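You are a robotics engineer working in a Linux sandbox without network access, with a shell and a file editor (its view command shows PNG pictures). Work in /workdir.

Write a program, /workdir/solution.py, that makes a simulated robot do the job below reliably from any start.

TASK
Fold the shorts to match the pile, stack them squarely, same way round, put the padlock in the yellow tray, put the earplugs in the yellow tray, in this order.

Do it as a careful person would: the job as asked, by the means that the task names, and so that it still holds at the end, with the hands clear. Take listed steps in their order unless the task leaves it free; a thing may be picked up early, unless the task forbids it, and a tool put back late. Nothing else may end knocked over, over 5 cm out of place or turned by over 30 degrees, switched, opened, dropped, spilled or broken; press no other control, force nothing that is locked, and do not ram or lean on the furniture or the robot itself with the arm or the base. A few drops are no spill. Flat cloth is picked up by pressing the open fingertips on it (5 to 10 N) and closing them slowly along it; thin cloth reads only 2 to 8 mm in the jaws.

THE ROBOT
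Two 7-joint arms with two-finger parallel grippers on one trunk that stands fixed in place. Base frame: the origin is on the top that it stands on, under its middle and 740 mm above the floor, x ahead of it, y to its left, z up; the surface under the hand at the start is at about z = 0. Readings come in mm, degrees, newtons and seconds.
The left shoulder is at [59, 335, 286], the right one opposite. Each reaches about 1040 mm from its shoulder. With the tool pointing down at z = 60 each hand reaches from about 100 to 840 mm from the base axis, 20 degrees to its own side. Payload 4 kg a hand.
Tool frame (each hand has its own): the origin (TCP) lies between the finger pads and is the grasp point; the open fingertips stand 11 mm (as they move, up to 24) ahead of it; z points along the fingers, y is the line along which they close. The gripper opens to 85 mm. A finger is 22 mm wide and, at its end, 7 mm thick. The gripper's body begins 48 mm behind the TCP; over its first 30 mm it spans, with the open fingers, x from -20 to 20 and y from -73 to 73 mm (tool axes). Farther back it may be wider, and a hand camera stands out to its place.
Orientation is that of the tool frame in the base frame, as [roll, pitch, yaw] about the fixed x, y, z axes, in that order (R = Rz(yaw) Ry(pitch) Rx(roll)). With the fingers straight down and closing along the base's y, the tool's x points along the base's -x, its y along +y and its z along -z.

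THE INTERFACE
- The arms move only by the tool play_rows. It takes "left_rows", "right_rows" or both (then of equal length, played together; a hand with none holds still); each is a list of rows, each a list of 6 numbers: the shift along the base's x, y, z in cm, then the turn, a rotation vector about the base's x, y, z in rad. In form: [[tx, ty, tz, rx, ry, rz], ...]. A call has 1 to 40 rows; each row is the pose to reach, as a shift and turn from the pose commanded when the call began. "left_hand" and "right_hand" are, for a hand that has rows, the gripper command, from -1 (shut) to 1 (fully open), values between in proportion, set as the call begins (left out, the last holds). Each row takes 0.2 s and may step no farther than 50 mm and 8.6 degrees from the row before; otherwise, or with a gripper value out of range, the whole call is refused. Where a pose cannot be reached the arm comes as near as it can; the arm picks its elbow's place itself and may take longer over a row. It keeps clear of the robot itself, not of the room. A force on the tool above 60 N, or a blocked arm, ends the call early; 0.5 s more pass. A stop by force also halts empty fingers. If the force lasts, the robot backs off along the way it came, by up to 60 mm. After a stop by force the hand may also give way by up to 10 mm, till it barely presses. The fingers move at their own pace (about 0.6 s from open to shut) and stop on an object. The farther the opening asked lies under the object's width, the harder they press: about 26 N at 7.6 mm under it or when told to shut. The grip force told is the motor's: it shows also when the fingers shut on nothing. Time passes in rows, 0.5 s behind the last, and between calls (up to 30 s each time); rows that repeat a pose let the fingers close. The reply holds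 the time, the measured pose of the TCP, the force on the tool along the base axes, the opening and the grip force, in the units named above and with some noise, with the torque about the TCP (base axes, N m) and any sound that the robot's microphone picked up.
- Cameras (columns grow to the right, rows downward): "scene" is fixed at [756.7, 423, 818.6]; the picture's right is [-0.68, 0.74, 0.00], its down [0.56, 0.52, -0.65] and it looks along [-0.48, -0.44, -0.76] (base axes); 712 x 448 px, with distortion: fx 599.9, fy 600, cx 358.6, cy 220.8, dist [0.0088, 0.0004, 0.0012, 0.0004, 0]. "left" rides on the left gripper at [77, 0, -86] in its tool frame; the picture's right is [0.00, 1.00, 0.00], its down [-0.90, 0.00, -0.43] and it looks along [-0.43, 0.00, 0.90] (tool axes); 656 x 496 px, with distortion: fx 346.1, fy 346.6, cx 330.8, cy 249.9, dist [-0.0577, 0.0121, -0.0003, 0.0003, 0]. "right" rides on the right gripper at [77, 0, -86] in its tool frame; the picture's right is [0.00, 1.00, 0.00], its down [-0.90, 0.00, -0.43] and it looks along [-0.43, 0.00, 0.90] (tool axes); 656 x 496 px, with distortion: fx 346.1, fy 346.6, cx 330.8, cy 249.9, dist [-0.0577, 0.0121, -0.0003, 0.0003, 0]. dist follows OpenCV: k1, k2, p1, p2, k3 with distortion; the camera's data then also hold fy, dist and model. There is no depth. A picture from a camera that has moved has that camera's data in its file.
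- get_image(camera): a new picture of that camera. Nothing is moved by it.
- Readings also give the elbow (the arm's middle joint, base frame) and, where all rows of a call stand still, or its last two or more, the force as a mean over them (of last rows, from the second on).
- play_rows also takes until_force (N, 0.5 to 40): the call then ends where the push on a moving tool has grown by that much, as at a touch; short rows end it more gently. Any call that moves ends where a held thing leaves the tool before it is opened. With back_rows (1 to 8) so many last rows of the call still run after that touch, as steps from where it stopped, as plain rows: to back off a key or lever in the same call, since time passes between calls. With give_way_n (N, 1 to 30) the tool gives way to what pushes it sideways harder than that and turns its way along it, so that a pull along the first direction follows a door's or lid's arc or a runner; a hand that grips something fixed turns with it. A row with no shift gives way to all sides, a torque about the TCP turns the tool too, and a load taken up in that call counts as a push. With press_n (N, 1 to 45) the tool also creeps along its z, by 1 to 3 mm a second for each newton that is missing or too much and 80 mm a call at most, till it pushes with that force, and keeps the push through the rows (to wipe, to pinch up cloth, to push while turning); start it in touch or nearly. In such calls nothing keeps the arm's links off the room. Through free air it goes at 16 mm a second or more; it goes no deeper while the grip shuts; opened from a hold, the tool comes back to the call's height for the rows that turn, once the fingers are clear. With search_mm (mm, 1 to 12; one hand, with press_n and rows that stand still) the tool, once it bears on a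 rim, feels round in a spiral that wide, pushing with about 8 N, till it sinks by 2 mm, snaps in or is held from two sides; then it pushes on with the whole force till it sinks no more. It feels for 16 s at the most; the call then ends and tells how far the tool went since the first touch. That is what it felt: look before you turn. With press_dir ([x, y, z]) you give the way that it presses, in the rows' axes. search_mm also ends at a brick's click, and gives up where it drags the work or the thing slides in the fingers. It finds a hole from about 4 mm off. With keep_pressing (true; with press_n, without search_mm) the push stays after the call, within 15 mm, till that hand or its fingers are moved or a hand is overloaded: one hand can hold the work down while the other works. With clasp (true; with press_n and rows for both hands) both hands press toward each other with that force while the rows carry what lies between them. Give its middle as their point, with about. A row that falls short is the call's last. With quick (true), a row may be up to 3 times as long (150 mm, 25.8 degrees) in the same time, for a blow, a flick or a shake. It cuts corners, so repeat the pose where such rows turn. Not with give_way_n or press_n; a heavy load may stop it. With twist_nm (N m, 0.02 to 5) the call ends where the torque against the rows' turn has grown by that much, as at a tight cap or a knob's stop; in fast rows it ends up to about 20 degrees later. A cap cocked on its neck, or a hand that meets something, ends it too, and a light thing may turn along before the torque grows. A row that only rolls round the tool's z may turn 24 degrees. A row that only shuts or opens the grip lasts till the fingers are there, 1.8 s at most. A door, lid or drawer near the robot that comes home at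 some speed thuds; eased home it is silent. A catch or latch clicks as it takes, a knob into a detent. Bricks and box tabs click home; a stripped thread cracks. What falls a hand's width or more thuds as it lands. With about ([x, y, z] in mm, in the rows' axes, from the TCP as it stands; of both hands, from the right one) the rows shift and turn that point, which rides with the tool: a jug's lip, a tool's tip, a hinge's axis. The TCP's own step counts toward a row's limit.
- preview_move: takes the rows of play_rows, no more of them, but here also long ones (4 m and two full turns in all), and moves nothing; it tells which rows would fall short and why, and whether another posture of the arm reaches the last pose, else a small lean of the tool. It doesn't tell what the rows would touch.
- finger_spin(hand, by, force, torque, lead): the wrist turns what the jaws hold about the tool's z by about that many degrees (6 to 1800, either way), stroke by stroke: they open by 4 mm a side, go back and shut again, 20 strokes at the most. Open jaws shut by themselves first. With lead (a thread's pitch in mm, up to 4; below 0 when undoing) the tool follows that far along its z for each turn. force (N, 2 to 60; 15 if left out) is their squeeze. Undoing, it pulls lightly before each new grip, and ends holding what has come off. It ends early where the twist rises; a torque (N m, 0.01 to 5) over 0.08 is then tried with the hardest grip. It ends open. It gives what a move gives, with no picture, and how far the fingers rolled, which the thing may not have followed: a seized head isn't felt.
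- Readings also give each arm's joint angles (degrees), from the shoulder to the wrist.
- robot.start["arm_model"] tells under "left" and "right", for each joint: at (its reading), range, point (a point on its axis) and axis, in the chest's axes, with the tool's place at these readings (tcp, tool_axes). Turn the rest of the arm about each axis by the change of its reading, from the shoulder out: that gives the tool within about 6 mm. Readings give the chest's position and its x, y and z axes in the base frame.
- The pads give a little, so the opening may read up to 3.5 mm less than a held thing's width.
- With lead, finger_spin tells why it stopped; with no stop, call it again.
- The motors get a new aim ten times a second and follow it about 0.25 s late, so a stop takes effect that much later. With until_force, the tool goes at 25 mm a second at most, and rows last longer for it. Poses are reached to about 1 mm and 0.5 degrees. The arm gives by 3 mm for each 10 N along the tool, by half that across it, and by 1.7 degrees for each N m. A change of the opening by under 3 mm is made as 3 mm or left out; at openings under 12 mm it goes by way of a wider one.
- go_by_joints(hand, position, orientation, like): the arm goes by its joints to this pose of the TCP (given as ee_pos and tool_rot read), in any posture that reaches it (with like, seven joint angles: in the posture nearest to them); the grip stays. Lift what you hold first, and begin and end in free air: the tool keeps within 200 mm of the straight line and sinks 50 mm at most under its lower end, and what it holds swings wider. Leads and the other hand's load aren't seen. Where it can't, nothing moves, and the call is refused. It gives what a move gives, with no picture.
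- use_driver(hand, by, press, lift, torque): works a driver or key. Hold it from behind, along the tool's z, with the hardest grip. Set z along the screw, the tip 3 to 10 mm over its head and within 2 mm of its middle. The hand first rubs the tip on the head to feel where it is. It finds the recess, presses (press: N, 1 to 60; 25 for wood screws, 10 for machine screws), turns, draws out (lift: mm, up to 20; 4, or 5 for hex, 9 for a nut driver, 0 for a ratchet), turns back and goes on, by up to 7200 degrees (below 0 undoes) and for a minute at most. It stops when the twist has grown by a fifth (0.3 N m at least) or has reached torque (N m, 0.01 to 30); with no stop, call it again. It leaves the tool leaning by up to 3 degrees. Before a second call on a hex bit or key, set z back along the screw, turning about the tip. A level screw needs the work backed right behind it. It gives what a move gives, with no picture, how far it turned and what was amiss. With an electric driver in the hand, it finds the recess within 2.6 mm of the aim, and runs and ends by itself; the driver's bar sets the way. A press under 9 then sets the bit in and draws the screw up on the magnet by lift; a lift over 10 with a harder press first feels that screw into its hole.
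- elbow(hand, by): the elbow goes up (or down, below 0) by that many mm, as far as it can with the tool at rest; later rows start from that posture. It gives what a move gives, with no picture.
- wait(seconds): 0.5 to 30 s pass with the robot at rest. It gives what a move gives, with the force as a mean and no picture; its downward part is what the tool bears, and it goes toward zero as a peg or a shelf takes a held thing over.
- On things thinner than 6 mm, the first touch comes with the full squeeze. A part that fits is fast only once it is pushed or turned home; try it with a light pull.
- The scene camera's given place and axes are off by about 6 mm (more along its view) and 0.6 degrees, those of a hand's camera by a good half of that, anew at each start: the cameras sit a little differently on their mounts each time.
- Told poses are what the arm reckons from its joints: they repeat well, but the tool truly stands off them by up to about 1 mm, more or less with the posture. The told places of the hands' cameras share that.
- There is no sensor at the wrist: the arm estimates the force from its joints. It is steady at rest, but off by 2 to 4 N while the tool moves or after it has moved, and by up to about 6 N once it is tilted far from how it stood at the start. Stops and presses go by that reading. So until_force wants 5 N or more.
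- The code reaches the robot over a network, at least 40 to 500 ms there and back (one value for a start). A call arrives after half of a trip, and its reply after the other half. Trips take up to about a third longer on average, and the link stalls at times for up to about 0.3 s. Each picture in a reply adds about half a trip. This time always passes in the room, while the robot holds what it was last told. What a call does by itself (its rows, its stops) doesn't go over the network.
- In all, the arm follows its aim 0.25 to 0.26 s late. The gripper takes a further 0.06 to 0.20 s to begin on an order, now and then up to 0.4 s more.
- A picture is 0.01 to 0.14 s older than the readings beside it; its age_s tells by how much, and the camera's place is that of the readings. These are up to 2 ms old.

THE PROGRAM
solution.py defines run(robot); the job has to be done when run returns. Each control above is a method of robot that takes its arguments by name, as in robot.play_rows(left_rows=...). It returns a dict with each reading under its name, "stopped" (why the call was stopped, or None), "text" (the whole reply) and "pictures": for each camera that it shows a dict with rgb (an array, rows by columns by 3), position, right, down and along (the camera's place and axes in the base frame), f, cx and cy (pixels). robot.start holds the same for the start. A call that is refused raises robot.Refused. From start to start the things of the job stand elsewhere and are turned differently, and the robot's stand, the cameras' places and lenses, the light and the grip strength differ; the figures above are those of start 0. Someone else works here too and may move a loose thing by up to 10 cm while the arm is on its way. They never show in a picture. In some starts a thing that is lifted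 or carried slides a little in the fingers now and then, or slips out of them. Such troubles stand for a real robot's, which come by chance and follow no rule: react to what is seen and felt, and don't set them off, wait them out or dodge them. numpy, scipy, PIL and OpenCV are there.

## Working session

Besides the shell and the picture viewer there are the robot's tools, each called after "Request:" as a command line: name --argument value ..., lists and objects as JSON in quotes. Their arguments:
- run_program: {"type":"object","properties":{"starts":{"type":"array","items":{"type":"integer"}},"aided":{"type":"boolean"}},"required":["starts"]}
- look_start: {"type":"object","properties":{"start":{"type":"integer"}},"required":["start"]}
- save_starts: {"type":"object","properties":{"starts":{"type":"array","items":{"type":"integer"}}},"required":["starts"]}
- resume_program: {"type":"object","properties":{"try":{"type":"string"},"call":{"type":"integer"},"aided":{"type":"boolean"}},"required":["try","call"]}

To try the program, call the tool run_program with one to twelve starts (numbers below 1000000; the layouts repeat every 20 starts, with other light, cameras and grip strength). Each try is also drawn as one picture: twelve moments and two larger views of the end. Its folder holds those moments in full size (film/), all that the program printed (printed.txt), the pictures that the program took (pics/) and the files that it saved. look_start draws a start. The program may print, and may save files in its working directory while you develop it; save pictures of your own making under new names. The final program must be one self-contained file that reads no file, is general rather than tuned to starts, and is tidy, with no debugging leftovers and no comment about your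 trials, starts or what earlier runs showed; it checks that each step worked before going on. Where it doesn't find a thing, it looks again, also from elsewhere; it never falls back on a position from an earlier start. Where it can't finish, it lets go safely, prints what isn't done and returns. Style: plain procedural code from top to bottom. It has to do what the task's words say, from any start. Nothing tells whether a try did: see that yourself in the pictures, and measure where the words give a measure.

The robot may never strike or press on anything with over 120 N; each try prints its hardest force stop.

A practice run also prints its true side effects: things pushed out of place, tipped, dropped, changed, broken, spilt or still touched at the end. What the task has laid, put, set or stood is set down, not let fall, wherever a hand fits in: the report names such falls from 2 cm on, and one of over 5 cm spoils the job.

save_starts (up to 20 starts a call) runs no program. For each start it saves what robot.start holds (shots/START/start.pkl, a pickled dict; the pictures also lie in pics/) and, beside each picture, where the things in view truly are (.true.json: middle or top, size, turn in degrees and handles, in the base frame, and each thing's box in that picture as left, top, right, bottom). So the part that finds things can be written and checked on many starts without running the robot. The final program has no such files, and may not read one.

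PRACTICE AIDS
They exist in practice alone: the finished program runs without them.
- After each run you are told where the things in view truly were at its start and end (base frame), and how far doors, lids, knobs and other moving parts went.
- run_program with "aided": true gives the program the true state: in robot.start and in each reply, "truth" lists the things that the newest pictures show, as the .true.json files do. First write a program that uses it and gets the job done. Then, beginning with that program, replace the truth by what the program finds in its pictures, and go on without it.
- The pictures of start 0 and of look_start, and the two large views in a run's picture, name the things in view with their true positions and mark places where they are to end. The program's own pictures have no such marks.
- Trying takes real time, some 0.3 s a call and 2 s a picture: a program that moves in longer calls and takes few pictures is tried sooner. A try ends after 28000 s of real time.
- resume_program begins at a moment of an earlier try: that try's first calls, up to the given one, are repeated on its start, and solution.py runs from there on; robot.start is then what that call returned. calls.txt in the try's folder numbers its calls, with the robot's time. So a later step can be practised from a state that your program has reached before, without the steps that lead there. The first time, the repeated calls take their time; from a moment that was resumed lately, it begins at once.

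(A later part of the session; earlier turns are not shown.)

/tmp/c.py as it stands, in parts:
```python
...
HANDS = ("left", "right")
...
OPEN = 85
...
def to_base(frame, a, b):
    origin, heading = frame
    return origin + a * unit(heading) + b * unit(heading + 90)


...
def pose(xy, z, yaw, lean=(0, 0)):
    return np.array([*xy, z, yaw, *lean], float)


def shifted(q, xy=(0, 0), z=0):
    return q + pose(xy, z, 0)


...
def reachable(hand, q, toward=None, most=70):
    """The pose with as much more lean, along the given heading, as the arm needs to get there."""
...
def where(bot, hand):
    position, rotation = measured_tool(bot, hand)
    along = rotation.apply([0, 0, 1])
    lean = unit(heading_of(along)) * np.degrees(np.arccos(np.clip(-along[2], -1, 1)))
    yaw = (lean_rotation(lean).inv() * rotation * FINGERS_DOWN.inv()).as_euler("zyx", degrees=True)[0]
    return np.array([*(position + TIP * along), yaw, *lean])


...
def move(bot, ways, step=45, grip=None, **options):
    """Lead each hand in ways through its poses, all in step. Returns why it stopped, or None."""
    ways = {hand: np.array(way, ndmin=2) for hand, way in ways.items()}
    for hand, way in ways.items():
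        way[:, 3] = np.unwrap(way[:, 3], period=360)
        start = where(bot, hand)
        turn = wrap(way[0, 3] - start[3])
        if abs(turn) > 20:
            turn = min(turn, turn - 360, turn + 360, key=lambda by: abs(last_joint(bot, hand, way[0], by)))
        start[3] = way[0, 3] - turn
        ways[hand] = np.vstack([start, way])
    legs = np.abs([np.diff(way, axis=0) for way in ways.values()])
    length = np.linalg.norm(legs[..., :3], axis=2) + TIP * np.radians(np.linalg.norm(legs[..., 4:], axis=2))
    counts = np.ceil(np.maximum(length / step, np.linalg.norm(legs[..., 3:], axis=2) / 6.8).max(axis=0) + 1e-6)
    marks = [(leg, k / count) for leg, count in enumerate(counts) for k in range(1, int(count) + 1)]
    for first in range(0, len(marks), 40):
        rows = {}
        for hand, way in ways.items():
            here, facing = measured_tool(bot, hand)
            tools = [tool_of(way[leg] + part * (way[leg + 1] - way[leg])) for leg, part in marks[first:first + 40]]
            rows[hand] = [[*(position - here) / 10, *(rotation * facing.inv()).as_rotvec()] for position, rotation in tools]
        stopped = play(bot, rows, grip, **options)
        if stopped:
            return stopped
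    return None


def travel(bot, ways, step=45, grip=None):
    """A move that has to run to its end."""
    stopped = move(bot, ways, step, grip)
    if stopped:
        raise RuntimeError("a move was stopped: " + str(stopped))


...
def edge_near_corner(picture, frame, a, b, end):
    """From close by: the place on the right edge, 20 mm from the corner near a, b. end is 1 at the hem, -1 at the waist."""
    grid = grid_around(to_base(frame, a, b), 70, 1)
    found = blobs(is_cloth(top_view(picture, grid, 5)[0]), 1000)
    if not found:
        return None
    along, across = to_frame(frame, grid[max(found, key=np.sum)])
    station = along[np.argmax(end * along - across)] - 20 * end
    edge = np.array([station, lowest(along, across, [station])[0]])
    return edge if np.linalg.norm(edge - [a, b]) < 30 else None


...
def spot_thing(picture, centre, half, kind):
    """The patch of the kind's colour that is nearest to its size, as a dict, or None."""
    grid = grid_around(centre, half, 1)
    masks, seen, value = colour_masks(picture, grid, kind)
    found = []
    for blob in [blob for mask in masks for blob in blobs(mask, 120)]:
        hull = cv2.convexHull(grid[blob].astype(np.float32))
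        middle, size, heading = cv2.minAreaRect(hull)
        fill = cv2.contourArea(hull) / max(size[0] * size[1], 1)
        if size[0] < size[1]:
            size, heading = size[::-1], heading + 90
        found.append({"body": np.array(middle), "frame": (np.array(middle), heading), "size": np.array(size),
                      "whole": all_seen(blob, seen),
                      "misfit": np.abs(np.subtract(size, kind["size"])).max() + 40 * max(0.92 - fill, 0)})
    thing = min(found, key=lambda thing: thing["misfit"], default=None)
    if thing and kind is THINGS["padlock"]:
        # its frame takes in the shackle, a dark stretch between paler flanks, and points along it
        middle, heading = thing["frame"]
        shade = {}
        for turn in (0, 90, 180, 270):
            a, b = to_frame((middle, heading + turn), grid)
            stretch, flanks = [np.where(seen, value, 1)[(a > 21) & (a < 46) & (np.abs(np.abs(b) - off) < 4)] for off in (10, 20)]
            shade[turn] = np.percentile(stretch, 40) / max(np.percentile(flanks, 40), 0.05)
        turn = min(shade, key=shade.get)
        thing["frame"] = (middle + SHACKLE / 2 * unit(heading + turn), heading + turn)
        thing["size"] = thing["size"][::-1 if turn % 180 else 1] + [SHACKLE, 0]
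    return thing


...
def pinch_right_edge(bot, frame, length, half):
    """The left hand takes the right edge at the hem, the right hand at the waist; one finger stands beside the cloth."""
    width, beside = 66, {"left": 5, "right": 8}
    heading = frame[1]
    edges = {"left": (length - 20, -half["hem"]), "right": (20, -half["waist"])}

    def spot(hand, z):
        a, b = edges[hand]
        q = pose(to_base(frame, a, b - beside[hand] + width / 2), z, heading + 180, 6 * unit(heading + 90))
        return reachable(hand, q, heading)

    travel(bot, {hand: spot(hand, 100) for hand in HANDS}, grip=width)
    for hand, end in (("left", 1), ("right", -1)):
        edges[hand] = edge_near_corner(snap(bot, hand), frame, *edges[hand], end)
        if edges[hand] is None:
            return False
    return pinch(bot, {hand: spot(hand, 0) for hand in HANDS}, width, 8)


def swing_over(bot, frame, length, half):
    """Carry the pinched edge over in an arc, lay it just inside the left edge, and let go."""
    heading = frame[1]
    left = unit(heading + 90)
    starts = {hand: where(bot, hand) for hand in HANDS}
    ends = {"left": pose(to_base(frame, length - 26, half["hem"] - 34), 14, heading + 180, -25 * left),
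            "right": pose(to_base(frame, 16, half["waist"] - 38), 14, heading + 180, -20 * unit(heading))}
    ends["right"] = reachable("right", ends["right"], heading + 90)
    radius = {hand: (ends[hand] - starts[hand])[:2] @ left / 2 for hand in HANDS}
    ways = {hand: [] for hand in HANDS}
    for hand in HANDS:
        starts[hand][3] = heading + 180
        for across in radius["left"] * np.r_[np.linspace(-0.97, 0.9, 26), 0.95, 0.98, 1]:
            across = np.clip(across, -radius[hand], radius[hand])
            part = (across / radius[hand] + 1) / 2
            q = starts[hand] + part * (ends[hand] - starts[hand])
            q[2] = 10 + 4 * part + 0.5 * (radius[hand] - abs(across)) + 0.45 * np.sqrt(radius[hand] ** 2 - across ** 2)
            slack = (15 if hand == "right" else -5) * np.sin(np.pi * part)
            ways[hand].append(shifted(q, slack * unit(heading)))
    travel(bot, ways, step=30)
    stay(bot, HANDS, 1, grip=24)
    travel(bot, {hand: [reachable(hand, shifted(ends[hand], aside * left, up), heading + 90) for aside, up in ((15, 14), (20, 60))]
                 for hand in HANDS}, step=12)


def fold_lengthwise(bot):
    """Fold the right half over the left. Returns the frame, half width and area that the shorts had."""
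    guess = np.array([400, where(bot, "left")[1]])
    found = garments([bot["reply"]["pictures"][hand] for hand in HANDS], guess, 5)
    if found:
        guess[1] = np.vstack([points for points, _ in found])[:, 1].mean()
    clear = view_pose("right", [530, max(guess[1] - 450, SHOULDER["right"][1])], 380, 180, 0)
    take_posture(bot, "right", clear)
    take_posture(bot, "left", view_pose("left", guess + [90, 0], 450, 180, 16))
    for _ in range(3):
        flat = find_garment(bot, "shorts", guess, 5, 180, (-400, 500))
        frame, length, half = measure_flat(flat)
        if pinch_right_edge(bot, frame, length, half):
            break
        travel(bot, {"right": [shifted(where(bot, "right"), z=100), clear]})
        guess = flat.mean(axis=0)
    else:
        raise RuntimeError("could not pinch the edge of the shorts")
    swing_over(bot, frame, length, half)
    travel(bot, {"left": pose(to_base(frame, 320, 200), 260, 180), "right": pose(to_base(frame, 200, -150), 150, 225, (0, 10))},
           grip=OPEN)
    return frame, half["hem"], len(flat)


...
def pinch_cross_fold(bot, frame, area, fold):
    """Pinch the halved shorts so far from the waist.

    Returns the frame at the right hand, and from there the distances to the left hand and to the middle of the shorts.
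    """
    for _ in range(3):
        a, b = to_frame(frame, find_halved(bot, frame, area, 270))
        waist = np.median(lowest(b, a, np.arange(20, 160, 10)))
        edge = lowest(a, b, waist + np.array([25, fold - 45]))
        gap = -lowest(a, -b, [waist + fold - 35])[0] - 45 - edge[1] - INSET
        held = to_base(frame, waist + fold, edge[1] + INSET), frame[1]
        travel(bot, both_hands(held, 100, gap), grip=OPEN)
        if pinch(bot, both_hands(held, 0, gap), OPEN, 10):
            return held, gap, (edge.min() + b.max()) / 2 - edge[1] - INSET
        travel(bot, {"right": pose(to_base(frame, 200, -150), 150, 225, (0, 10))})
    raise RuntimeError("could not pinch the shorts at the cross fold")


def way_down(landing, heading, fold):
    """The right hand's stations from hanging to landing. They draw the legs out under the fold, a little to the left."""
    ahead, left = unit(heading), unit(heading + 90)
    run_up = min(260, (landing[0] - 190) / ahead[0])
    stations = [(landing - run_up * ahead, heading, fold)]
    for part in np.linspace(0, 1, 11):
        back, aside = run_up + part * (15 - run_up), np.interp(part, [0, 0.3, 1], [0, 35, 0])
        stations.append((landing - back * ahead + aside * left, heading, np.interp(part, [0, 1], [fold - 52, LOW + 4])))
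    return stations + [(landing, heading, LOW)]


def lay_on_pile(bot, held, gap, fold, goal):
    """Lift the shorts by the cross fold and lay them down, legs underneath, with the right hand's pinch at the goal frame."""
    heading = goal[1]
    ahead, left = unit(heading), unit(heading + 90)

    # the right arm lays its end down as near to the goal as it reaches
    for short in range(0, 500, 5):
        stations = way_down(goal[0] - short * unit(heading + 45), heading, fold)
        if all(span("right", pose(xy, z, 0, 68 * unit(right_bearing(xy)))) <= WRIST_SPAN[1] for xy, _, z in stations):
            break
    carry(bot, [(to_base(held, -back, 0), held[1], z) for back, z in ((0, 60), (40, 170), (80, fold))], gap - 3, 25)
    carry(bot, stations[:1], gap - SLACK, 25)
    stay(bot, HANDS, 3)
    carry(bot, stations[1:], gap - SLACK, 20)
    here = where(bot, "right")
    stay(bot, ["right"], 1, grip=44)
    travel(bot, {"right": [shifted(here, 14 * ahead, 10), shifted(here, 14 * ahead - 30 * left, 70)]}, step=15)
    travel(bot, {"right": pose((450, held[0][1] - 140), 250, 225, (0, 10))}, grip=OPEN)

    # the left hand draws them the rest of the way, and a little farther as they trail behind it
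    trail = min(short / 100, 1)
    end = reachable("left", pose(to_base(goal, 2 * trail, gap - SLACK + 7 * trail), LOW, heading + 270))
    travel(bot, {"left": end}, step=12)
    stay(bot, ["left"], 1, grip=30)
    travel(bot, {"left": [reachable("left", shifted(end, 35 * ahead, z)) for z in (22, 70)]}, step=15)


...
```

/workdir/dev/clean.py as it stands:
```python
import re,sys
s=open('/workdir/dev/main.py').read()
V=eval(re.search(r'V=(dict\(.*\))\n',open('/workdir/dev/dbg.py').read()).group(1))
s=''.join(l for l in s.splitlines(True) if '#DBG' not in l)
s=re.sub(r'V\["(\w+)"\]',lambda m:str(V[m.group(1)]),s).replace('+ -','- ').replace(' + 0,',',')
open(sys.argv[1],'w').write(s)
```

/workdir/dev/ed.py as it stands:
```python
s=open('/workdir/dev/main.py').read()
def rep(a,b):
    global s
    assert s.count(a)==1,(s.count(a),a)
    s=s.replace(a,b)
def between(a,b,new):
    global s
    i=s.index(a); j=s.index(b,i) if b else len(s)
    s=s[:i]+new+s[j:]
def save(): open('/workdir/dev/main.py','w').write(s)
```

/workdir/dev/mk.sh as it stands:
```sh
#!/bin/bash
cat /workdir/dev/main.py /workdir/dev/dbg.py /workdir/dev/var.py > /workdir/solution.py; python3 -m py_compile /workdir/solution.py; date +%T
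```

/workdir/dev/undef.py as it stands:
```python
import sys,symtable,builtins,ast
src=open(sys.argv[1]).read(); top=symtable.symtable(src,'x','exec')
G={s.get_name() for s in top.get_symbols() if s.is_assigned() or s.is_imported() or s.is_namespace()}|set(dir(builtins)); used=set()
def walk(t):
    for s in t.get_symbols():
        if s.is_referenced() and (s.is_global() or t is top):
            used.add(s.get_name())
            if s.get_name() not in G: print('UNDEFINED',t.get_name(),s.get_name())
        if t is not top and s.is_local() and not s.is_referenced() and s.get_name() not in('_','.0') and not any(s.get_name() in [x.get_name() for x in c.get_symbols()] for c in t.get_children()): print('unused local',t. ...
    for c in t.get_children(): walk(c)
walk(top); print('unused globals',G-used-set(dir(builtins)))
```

```bash
cd /workdir && cat > /tmp/e.py <<'EOF'
exec(open('/workdir/dev/ed.py').read())
rep('''            rows[hand] = [[*(position - here) / 10, *(rotation * facing.inv()).as_rotvec()] for position, rotation in tools]
''','''            rows[hand] = [[*(place - here) / 10, *(rotation * facing.inv()).as_rotvec()] for place, rotation in tools]
''')
rep('''"""From close by: the place on the right edge, 20 mm from the corner near a, b. end is 1 at the hem, -1 at the waist."""''',
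'''"""The place on the right edge, 20 mm from the corner near a, b. end is 1 at the hem, -1 at the waist."""''')
rep('''            stretch, flanks = [np.where(seen, value, 1)[(a > 21) & (a < 46) & (np.abs(np.abs(b) - off) < 4)] for off in (10, 20)]
''','''            beyond = (a > 21) & (a < 46)
            stretch, flanks = [np.where(seen, value, 1)[beyond & (np.abs(np.abs(b) - off) < 4)] for off in (10, 20)]
''')
rep('''"""The left hand takes the right edge at the hem, the right hand at the waist; one finger stands beside the cloth."""''',
'''"""The left hand takes the right edge at the hem, the right hand at the waist, each with a finger beside it."""''')
rep('''    travel(bot, {hand: [reachable(hand, shifted(ends[hand], aside * left, up), heading + 90) for aside, up in ((15, 14), (20, 60))]
                 for hand in HANDS}, step=12)
''','''    away = {hand: [shifted(q, 15 * left, 14), shifted(q, 20 * left, 60)] for hand, q in ends.items()}
    travel(bot, {hand: [reachable(hand, q, heading + 90) for q in way] for hand, way in away.items()}, step=12)
''')
rep('''    travel(bot, {"left": pose(to_base(frame, 320, 200), 260, 180), "right": pose(to_base(frame, 200, -150), 150, 225, (0, 10))},
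           grip=OPEN)
''','''    travel(bot, {"left": pose(to_base(frame, 320, 200), 260, 180), "right": beside_shorts(frame)}, grip=OPEN)
''')
rep('''        travel(bot, {"right": pose(to_base(frame, 200, -150), 150, 225, (0, 10))})
''','''        travel(bot, {"right": beside_shorts(frame)})
''')
rep('''def fold_lengthwise(bot):
''','''def beside_shorts(frame):
    """Where the right hand waits while the left one's camera looks at the halved shorts."""
    return pose(to_base(frame, 200, -150), 150, 225, (0, 10))


def fold_lengthwise(bot):
''')
rep('''"""The right hand's stations from hanging to landing. They draw the legs out under the fold, a little to the left."""''',
'''"""The right hand's stations from hanging to landing. They draw the legs out under the fold, a little leftward."""''')
rep('''"""Lift the shorts by the cross fold and lay them down, legs underneath, with the right hand's pinch at the goal frame."""''',
'''"""Lift the shorts by the cross fold and lay them down, legs underneath, with the right pinch at the goal frame."""''')
save()
EOF
python3 /tmp/e.py; python3 dev/clean.py /tmp/c.py; awk 'length>120{print FILENAME":"NR": "length": "$0}' /tmp/c.py; python3 dev/undef.py /tmp/c.py; dev/mk.sh
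```

```text
unused local stay rows
unused local move here
unused local move facing
unused local blobs least
unused local blobs labels
unused local blobs stats
unused local garments height
unused local find_garment y_range
unused local lowest along
unused local lowest across
unused local measure_flat points
unused local measure_flat end
unused local spot_thing value
unused local spot_thing b
unused local spot_thing beyond
unused local pinch_right_edge spot
unused local carry gap
unused local carry poses
unused local choose_grip q
unused local choose_grip width
unused local stand_down poses
unused globals {'run'}
07:34:28
```

Request:
run_program --starts '[86,91,80,63,77,84,85,88,89,90,66,71]' --aided true

```text
start 86: the program ran to its end; ended at 146 s after 65 calls; force stops 0; side effects: none; picture: runs/028_start86/film.png
truly, at the start (base frame, mm): blue work shorts middle [372.0, 195.0, 3.0], its own corners (two of the hem, then the upper outer ends) [[610.0, -122.0, 7.0], [610.0, 512.0, 7.0], [130.0, 393.0, 7.0], [131.0, 0.0, 11.0]], the middle of its top edge [130.0, 195.0, 2.0], 100% lying open; padlock middle [532.0, -194.0, 9.0], turned 55.0 degrees; issue tray top [380.0, -195.0, 4.0], turned 90.0 degrees; earplugs middle [611.0, -229.0, 10.0], turned 0.0 degrees; yellow tray middle [380.0, -195.0, 13.0], turned 90.0 degrees
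truly, at the end (base frame, mm): blue work shorts middle [362.0, 707.0, 42.0], its own corners (two of the hem, then the upper outer ends) [[321.0, 872.0, 34.0], [311.0, 895.0, 27.0], [234.0, 780.0, 33.0], [230.0, 784.0, 50.0]], the middle of its top edge [195.0, 602.0, 45.0], 30% lying open; padlock middle [532.0, -194.0, 9.0], turned 55.0 degrees; issue tray top [380.0, -195.0, 4.0], turned 90.0 degrees; earplugs middle [611.0, -229.0, 10.0], turned 0.0 degrees; folded blue shorts middle [352.0, 728.0, 24.0], turned 78.0 degrees; folded blue shorts middle [358.0, 733.0, 8.0], turned 76.0 degrees; yellow tray middle [380.0, -195.0, 13.0], turned 90.0 degrees

start 91: the program ran to its end; ended at 117 s after 57 calls; force stops 0; side effects: none; picture: runs/028_start91/film.png
truly, at the start (base frame, mm): blue work shorts middle [372.0, 195.0, 3.0], its own corners (two of the hem, then the upper outer ends) [[610.0, -122.0, 7.0], [610.0, 512.0, 7.0], [130.0, 393.0, 7.0], [131.0, 0.0, 11.0]], the middle of its top edge [130.0, 195.0, 2.0], 100% lying open; padlock middle [555.0, -269.0, 9.0], turned -85.0 degrees; issue tray top [380.0, -195.0, 4.0], turned 90.0 degrees; earplugs middle [562.0, -195.0, 10.0], turned 31.0 degrees; yellow tray middle [380.0, -195.0, 13.0], turned 90.0 degrees
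truly, at the end (base frame, mm): blue work shorts middle [451.0, 701.0, 42.0], its own corners (two of the hem, then the upper outer ends) [[338.0, 824.0, 33.0], [322.0, 837.0, 15.0], [289.0, 702.0, 37.0], [303.0, 691.0, 54.0]], the middle of its top edge [360.0, 521.0, 44.0], 31% lying open; padlock middle [555.0, -269.0, 9.0], turned -85.0 degrees; issue tray top [380.0, -195.0, 4.0], turned 90.0 degrees; earplugs middle [562.0, -195.0, 10.0], turned 31.0 degrees; folded blue shorts middle [440.0, 717.0, 24.0], turned 108.0 degrees; folded blue shorts middle [443.0, 724.0, 8.0], turned 106.0 degrees; yellow tray middle [380.0, -195.0, 13.0], turned 90.0 degrees

start 80: the program ran to its end; ended at 148 s after 65 calls; force stops 0; side effects: none; picture: runs/028_start80/film.png
truly, at the start (base frame, mm): blue work shorts middle [372.0, 295.0, 3.0], its own corners (two of the hem, then the upper outer ends) [[610.0, -22.0, 7.0], [610.0, 612.0, 7.0], [130.0, 493.0, 7.0], [131.0, 100.0, 11.0]], the middle of its top edge [130.0, 295.0, 2.0], 100% lying open; padlock middle [598.0, -195.0, 9.0], turned -116.0 degrees; issue tray top [476.0, -206.0, 4.0], turned 4.0 degrees; earplugs middle [586.0, -81.0, 10.0], turned 82.0 degrees; yellow tray middle [476.0, -206.0, 13.0], turned 4.0 degrees
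truly, at the end (base frame, mm): blue work shorts middle [460.0, 764.0, 42.0], its own corners (two of the hem, then the upper outer ends) [[383.0, 916.0, 33.0], [365.0, 934.0, 26.0], [313.0, 817.0, 35.0], [318.0, 807.0, 55.0]], the middle of its top edge [324.0, 625.0, 44.0], 30% lying open; padlock middle [598.0, -195.0, 9.0], turned -116.0 degrees; issue tray top [476.0, -206.0, 4.0], turned 4.0 degrees; earplugs middle [586.0, -81.0, 10.0], turned 82.0 degrees; folded blue shorts middle [445.0, 779.0, 24.0], turned 89.0 degrees; folded blue shorts middle [450.0, 784.0, 8.0], turned 86.0 degrees

start 63: the program ran to its end; ended at 139 s after 57 calls; force stops 0; side effects: none; picture: runs/028_start63/film.png
truly, at the start (base frame, mm): blue work shorts middle [372.0, 195.0, 3.0], its own corners (two of the hem, then the upper outer ends) [[610.0, -122.0, 7.0], [610.0, 512.0, 7.0], [130.0, 393.0, 7.0], [131.0, 0.0, 11.0]], the middle of its top edge [130.0, 195.0, 2.0], 100% lying open; padlock middle [544.0, -240.0, 9.0], turned 69.0 degrees; issue tray top [380.0, -195.0, 4.0], turned 90.0 degrees; earplugs middle [541.0, -174.0, 10.0], turned 86.0 degrees; yellow tray middle [380.0, -195.0, 13.0], turned 90.0 degrees
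truly, at the end (base frame, mm): blue work shorts middle [393.0, 709.0, 42.0], its own corners (two of the hem, then the upper outer ends) [[392.0, 876.0, 33.0], [403.0, 904.0, 29.0], [256.0, 810.0, 42.0], [278.0, 796.0, 53.0]], the middle of its top edge [198.0, 636.0, 51.0], 32% lying open; padlock middle [544.0, -240.0, 9.0], turned 69.0 degrees; issue tray top [380.0, -195.0, 4.0], turned 90.0 degrees; earplugs middle [541.0, -174.0, 10.0], turned 86.0 degrees; folded blue shorts middle [394.0, 731.0, 24.0], turned 69.0 degrees; folded blue shorts middle [400.0, 735.0, 8.0], turned 66.0 degrees; yellow tray middle [380.0, -195.0, 13.0], turned 90.0 degrees

start 77: the program ran to its end; ended at 132 s after 57 calls; force stops 0; side effects: none; picture: runs/028_start77/film.png
truly, at the start (base frame, mm): blue work shorts middle [372.0, 195.0, 3.0], its own corners (two of the hem, then the upper outer ends) [[610.0, -122.0, 7.0], [610.0, 512.0, 7.0], [130.0, 393.0, 7.0], [131.0, 0.0, 11.0]], the middle of its top edge [130.0, 195.0, 2.0], 100% lying open; padlock middle [524.0, -198.0, 9.0], turned -12.0 degrees; issue tray top [380.0, -195.0, 4.0], turned 90.0 degrees; earplugs middle [606.0, -202.0, 10.0], turned -118.0 degrees; yellow tray middle [380.0, -195.0, 13.0], turned 90.0 degrees
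truly, at the end (base frame, mm): blue work shorts middle [456.0, 712.0, 41.0], its own corners (two of the hem, then the upper outer ends) [[344.0, 831.0, 33.0], [318.0, 847.0, 22.0], [290.0, 708.0, 38.0], [305.0, 696.0, 57.0]], the middle of its top edge [362.0, 530.0, 46.0], 32% lying open; padlock middle [524.0, -198.0, 9.0], turned -12.0 degrees; issue tray top [380.0, -195.0, 4.0], turned 90.0 degrees; earplugs middle [606.0, -202.0, 10.0], turned -118.0 degrees; folded blue shorts middle [437.0, 728.0, 24.0], turned 111.0 degrees; folded blue shorts middle [440.0, 735.0, 8.0], turned 108.0 degrees; yellow tray middle [380.0, -195.0, 13.0], turned 90.0 degrees

start 84: the program ran to its end; ended at 125 s after 57 calls; force stops 0; side effects: none; picture: runs/028_start84/film.png
truly, at the start (base frame, mm): blue work shorts middle [372.0, 145.0, 3.0], its own corners (two of the hem, then the upper outer ends) [[610.0, -172.0, 7.0], [610.0, 462.0, 7.0], [130.0, 343.0, 7.0], [131.0, -50.0, 11.0]], the middle of its top edge [130.0, 145.0, 2.0], 100% lying open; padlock middle [522.0, -288.0, 9.0], turned -1.0 degrees; issue tray top [380.0, -245.0, 4.0], turned 90.0 degrees; earplugs middle [591.0, -358.0, 10.0], turned 145.0 degrees; yellow tray middle [380.0, -245.0, 13.0], turned 90.0 degrees
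truly, at the end (base frame, mm): blue work shorts middle [473.0, 657.0, 42.0], its own corners (two of the hem, then the upper outer ends) [[391.0, 797.0, 33.0], [380.0, 826.0, 21.0], [331.0, 711.0, 35.0], [327.0, 697.0, 52.0]], the middle of its top edge [333.0, 519.0, 38.0], 30% lying open; padlock middle [522.0, -288.0, 9.0], turned -1.0 degrees; issue tray top [380.0, -245.0, 4.0], turned 90.0 degrees; earplugs middle [591.0, -358.0, 10.0], turned 145.0 degrees; folded blue shorts middle [464.0, 675.0, 24.0], turned 91.0 degrees; folded blue shorts middle [469.0, 681.0, 8.0], turned 89.0 degrees; yellow tray middle [380.0, -245.0, 13.0], turned 90.0 degrees

start 85: the program ran to its end; ended at 139 s after 65 calls; force stops 0; side effects: none; picture: runs/028_start85/film.png
truly, at the start (base frame, mm): blue work shorts middle [372.0, 245.0, 3.0], its own corners (two of the hem, then the upper outer ends) [[610.0, -72.0, 7.0], [610.0, 562.0, 7.0], [130.0, 443.0, 7.0], [131.0, 50.0, 11.0]], the middle of its top edge [130.0, 245.0, 2.0], 100% lying open; padlock middle [594.0, -205.0, 9.0], turned 94.0 degrees; issue tray top [380.0, -145.0, 4.0], turned 90.0 degrees; earplugs middle [500.0, -172.0, 10.0], turned 18.0 degrees; yellow tray middle [380.0, -145.0, 13.0], turned 90.0 degrees
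truly, at the end (base frame, mm): blue work shorts middle [482.0, 738.0, 41.0], its own corners (two of the hem, then the upper outer ends) [[407.0, 877.0, 33.0], [384.0, 901.0, 13.0], [332.0, 800.0, 38.0], [339.0, 783.0, 54.0]], the middle of its top edge [337.0, 604.0, 41.0], 31% lying open; padlock middle [594.0, -205.0, 9.0], turned 94.0 degrees; issue tray top [380.0, -145.0, 4.0], turned 90.0 degrees; earplugs middle [500.0, -172.0, 10.0], turned 18.0 degrees; folded blue shorts middle [472.0, 754.0, 24.0], turned 92.0 degrees; yellow tray middle [380.0, -145.0, 13.0], turned 90.0 degrees

start 88: the program ran to its end; ended at 116 s after 57 calls; force stops 0; side effects: none; picture: runs/028_start88/film.png
truly, at the start (base frame, mm): blue work shorts middle [372.0, 95.0, 3.0], its own corners (two of the hem, then the upper outer ends) [[610.0, -222.0, 7.0], [610.0, 412.0, 7.0], [130.0, 293.0, 7.0], [131.0, -100.0, 11.0]], the middle of its top edge [130.0, 95.0, 2.0], 100% lying open; padlock middle [612.0, -283.0, 9.0], turned -137.0 degrees; issue tray top [380.0, -295.0, 4.0], turned 90.0 degrees; earplugs middle [512.0, -266.0, 10.0], turned 79.0 degrees; yellow tray middle [380.0, -295.0, 13.0], turned 90.0 degrees
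truly, at the end (base frame, mm): blue work shorts middle [404.0, 620.0, 43.0], its own corners (two of the hem, then the upper outer ends) [[340.0, 777.0, 33.0], [314.0, 796.0, 30.0], [259.0, 678.0, 37.0], [259.0, 655.0, 50.0]], the middle of its top edge [268.0, 483.0, 33.0], 30% lying open; padlock middle [612.0, -283.0, 9.0], turned -137.0 degrees; issue tray top [380.0, -295.0, 4.0], turned 90.0 degrees; earplugs middle [512.0, -266.0, 10.0], turned 79.0 degrees; folded blue shorts middle [387.0, 636.0, 24.0], turned 88.0 degrees; folded blue shorts middle [393.0, 642.0, 8.0], turned 86.0 degrees; yellow tray middle [380.0, -295.0, 13.0], turned 90.0 degrees

start 89: the program ran to its end; ended at 141 s after 57 calls; force stops 0; side effects: none; picture: runs/028_start89/film.png
truly, at the start (base frame, mm): blue work shorts middle [372.0, 195.0, 3.0], its own corners (two of the hem, then the upper outer ends) [[610.0, -122.0, 7.0], [610.0, 512.0, 7.0], [130.0, 393.0, 7.0], [131.0, 0.0, 11.0]], the middle of its top edge [130.0, 195.0, 2.0], 100% lying open; padlock middle [591.0, -268.0, 9.0], turned -6.0 degrees; issue tray top [380.0, -195.0, 4.0], turned 90.0 degrees; earplugs middle [514.0, -188.0, 10.0], turned -129.0 degrees; yellow tray middle [380.0, -195.0, 13.0], turned 90.0 degrees
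truly, at the end (base frame, mm): blue work shorts middle [379.0, 712.0, 42.0], its own corners (two of the hem, then the upper outer ends) [[365.0, 872.0, 33.0], [350.0, 891.0, 18.0], [245.0, 809.0, 37.0], [253.0, 791.0, 53.0]], the middle of its top edge [197.0, 622.0, 43.0], 32% lying open; padlock middle [591.0, -268.0, 9.0], turned -6.0 degrees; issue tray top [380.0, -195.0, 4.0], turned 90.0 degrees; earplugs middle [514.0, -188.0, 10.0], turned -129.0 degrees; folded blue shorts middle [377.0, 732.0, 24.0], turned 74.0 degrees; folded blue shorts middle [383.0, 737.0, 8.0], turned 71.0 degrees; yellow tray middle [380.0, -195.0, 13.0], turned 90.0 degrees

start 90: the program ran to its end; ended at 157 s after 64 calls; force stops 0; side effects: none; picture: runs/028_start90/film.png
truly, at the start (base frame, mm): blue work shorts middle [372.0, 195.0, 3.0], its own corners (two of the hem, then the upper outer ends) [[610.0, -122.0, 7.0], [610.0, 512.0, 7.0], [130.0, 393.0, 7.0], [131.0, 0.0, 11.0]], the middle of its top edge [130.0, 195.0, 2.0], 100% lying open; padlock middle [580.0, -224.0, 9.0], turned 19.0 degrees; issue tray top [380.0, -195.0, 4.0], turned 90.0 degrees; earplugs middle [496.0, -201.0, 10.0], turned -168.0 degrees; yellow tray middle [380.0, -195.0, 13.0], turned 90.0 degrees
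truly, at the end (base frame, mm): blue work shorts middle [462.0, 686.0, 41.0], its own corners (two of the hem, then the upper outer ends) [[389.0, 841.0, 33.0], [369.0, 855.0, 37.0], [318.0, 741.0, 36.0], [319.0, 726.0, 55.0]], the middle of its top edge [321.0, 548.0, 43.0], 30% lying open; padlock middle [580.0, -224.0, 9.0], turned 19.0 degrees; issue tray top [380.0, -195.0, 4.0], turned 90.0 degrees; earplugs middle [496.0, -201.0, 10.0], turned -168.0 degrees; folded blue shorts middle [453.0, 696.0, 24.0], turned 90.0 degrees; folded blue shorts middle [458.0, 702.0, 8.0], turned 87.0 degrees; yellow tray middle [380.0, -195.0, 13.0], turned 90.0 degrees

start 66: the program ran to its end; ended at 124 s after 56 calls; force stops 0; side effects: none; picture: runs/028_start66/film.png
truly, at the start (base frame, mm): blue work shorts middle [372.0, 195.0, 3.0], its own corners (two of the hem, then the upper outer ends) [[610.0, -122.0, 7.0], [610.0, 512.0, 7.0], [130.0, 393.0, 7.0], [131.0, 0.0, 11.0]], the middle of its top edge [130.0, 195.0, 2.0], 100% lying open; padlock middle [532.0, -194.0, 9.0], turned 55.0 degrees; issue tray top [380.0, -195.0, 4.0], turned 90.0 degrees; earplugs middle [611.0, -229.0, 10.0], turned 0.0 degrees; yellow tray middle [380.0, -195.0, 13.0], turned 90.0 degrees
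truly, at the end (base frame, mm): blue work shorts middle [360.0, 711.0, 42.0], its own corners (two of the hem, then the upper outer ends) [[319.0, 874.0, 33.0], [319.0, 895.0, 32.0], [225.0, 788.0, 34.0], [231.0, 783.0, 51.0]], the middle of its top edge [188.0, 609.0, 42.0], 30% lying open; padlock middle [532.0, -194.0, 9.0], turned 55.0 degrees; issue tray top [380.0, -195.0, 4.0], turned 90.0 degrees; earplugs middle [611.0, -229.0, 10.0], turned 0.0 degrees; folded blue shorts middle [351.0, 728.0, 24.0], turned 78.0 degrees; folded blue shorts middle [358.0, 733.0, 8.0], turned 76.0 degrees; yellow tray middle [380.0, -195.0, 13.0], turned 90.0 degrees

start 71: the program ran to its end; ended at 136 s after 57 calls; force stops 0; side effects: none; picture: runs/028_start71/film.png
truly, at the start (base frame, mm): blue work shorts middle [372.0, 195.0, 3.0], its own corners (two of the hem, then the upper outer ends) [[610.0, -122.0, 7.0], [610.0, 512.0, 7.0], [130.0, 393.0, 7.0], [131.0, 0.0, 11.0]], the middle of its top edge [130.0, 195.0, 2.0], 100% lying open; padlock middle [554.0, -269.0, 9.0], turned -85.0 degrees; issue tray top [380.0, -195.0, 4.0], turned 90.0 degrees; earplugs middle [562.0, -195.0, 10.0], turned 31.0 degrees; yellow tray middle [380.0, -195.0, 13.0], turned 90.0 degrees
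truly, at the end (base frame, mm): blue work shorts middle [462.0, 703.0, 41.0], its own corners (two of the hem, then the upper outer ends) [[350.0, 835.0, 33.0], [337.0, 843.0, 41.0], [297.0, 699.0, 36.0], [311.0, 694.0, 53.0]], the middle of its top edge [367.0, 525.0, 55.0], 31% lying open; padlock middle [554.0, -269.0, 9.0], turned -85.0 degrees; issue tray top [380.0, -195.0, 4.0], turned 90.0 degrees; earplugs middle [562.0, -195.0, 10.0], turned 31.0 degrees; folded blue shorts middle [441.0, 718.0, 24.0], turned 108.0 degrees; folded blue shorts middle [443.0, 724.0, 8.0], turned 106.0 degrees; yellow tray middle [380.0, -195.0, 13.0], turned 90.0 degrees
```

```bash
cd /workdir && python3 dev/sq.py 028
```

```text
63 
   -20 1 -7 7 corner [-8 -7] leg 10 | hem 135 165 waist [-157, 24] [-132, 19] neck [-149, -159] W 324 fold 117 top 60
66 
   -3 3 6 1 corner [-1  8] leg 3 | hem 136 157 waist [-136, 32] [-129, 29] neck [-135, -150] W 307 fold 133 top 63
71 
   -1 7 -9 -3 corner [ 3 -8] leg -3 | hem 139 151 waist [-143, 26] [-131, 17] neck [-130, -161] W 312 fold 136 top 60
77 
   -6 3 -6 -1 corner [-4 -3] leg 1 | hem 129 154 waist [-144, 34] [-135, 17] neck [-141, -158] W 312 fold 127 top 64
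80 
   5 7 -2 -3 corner [19 -0] leg -12 | hem 134 140 waist [-133, 32] [-127, 22] neck [-117, -159] W 299 fold 134 top 68
       STROKE [ 95 268] 90 13
   5 6 2 -2 corner [ 9 12] leg 0 | hem 136 154 waist [-133, 36] [-127, 26] neck [-118, -156] W 310 fold 135 top 68
84 
   -4 1 2 -4 corner [2 3] leg -4 | hem 123 152 waist [-132, 38] [-137, 24] neck [-134, -154] W 306 fold 123 top 65
85 
   -3 2 1 -2 corner [-2  7] leg -8 | hem 125 142 waist [-137, 46] [-131, 29] neck [-139, -149] W 291 fold 122 top 63
       STROKE [ 95 272] 90 9
   -5 -0 3 -2 corner [-3 13] leg 1 | hem 125 150 waist [-138, 51] [-132, 34] neck [-140, -145] W 295 fold 128 top 63
86 
   -0 4 -10 -3 corner [11 -9] leg -17 | hem 133 140 waist [-123, 18] [-130, 19] neck [-126, -165] W 305 fold 138 top 67
       STROKE [ 95 265] 90 18
   -1 2 -1 -3 corner [9 1] leg -1 | hem 134 155 waist [-126, 26] [-131, 29] neck [-127, -156] W 311 fold 140 top 67
88 
   3 8 -6 1 corner [20 -6] leg 3 | hem 139 157 waist [-129, 38] [-129, 15] neck [-114, -157] W 321 fold 134 top 67
89 
   -10 4 -0 -1 corner [-4  1] leg -3 | hem 131 145 waist [-148, 38] [-135, 23] neck [-143, -155] W 302 fold 137 top 59
90 
   -2 0 -4 -3 corner [ 5 -2] leg -12 | hem 140 143 waist [-135, 36] [-134, 21] neck [-131, -156] W 299 fold 130 top 61
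       STROKE [ 95 269] 90 13
   -3 -2 6 1 corner [5 6] leg 3 | hem 145 159 waist [-135, 45] [-134, 30] neck [-132, -148] W 307 fold 131 top 60
91 
   -9 0 -6 -2 corner [-3 -5] leg 0 | hem 133 151 waist [-148, 32] [-138, 18] neck [-137, -162] W 313 fold 122 top 66
```

View /workdir/dev/s.jpg

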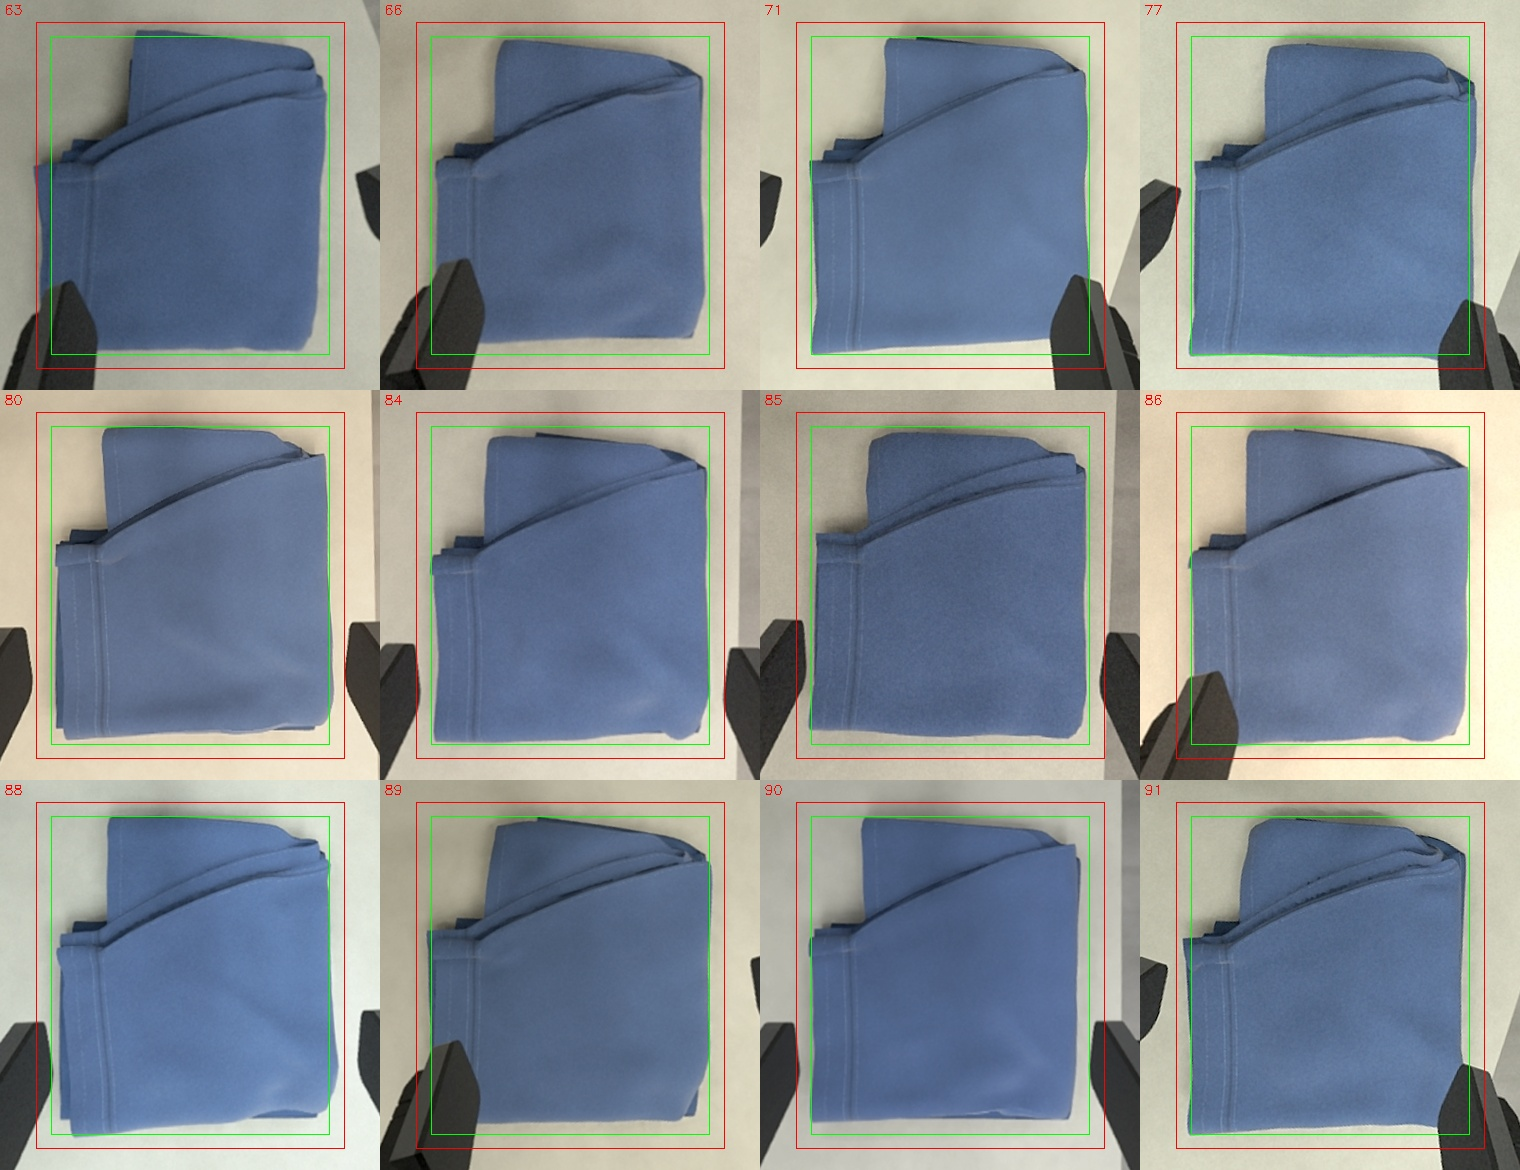

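```bash
cd /workdir && python3 dev/clean.py /workdir/solution.py && cp solution.py dev/clean_029.py && python3 -m py_compile solution.py && grep -c 'DBG\|V\[' solution.py
```

```text
0
```

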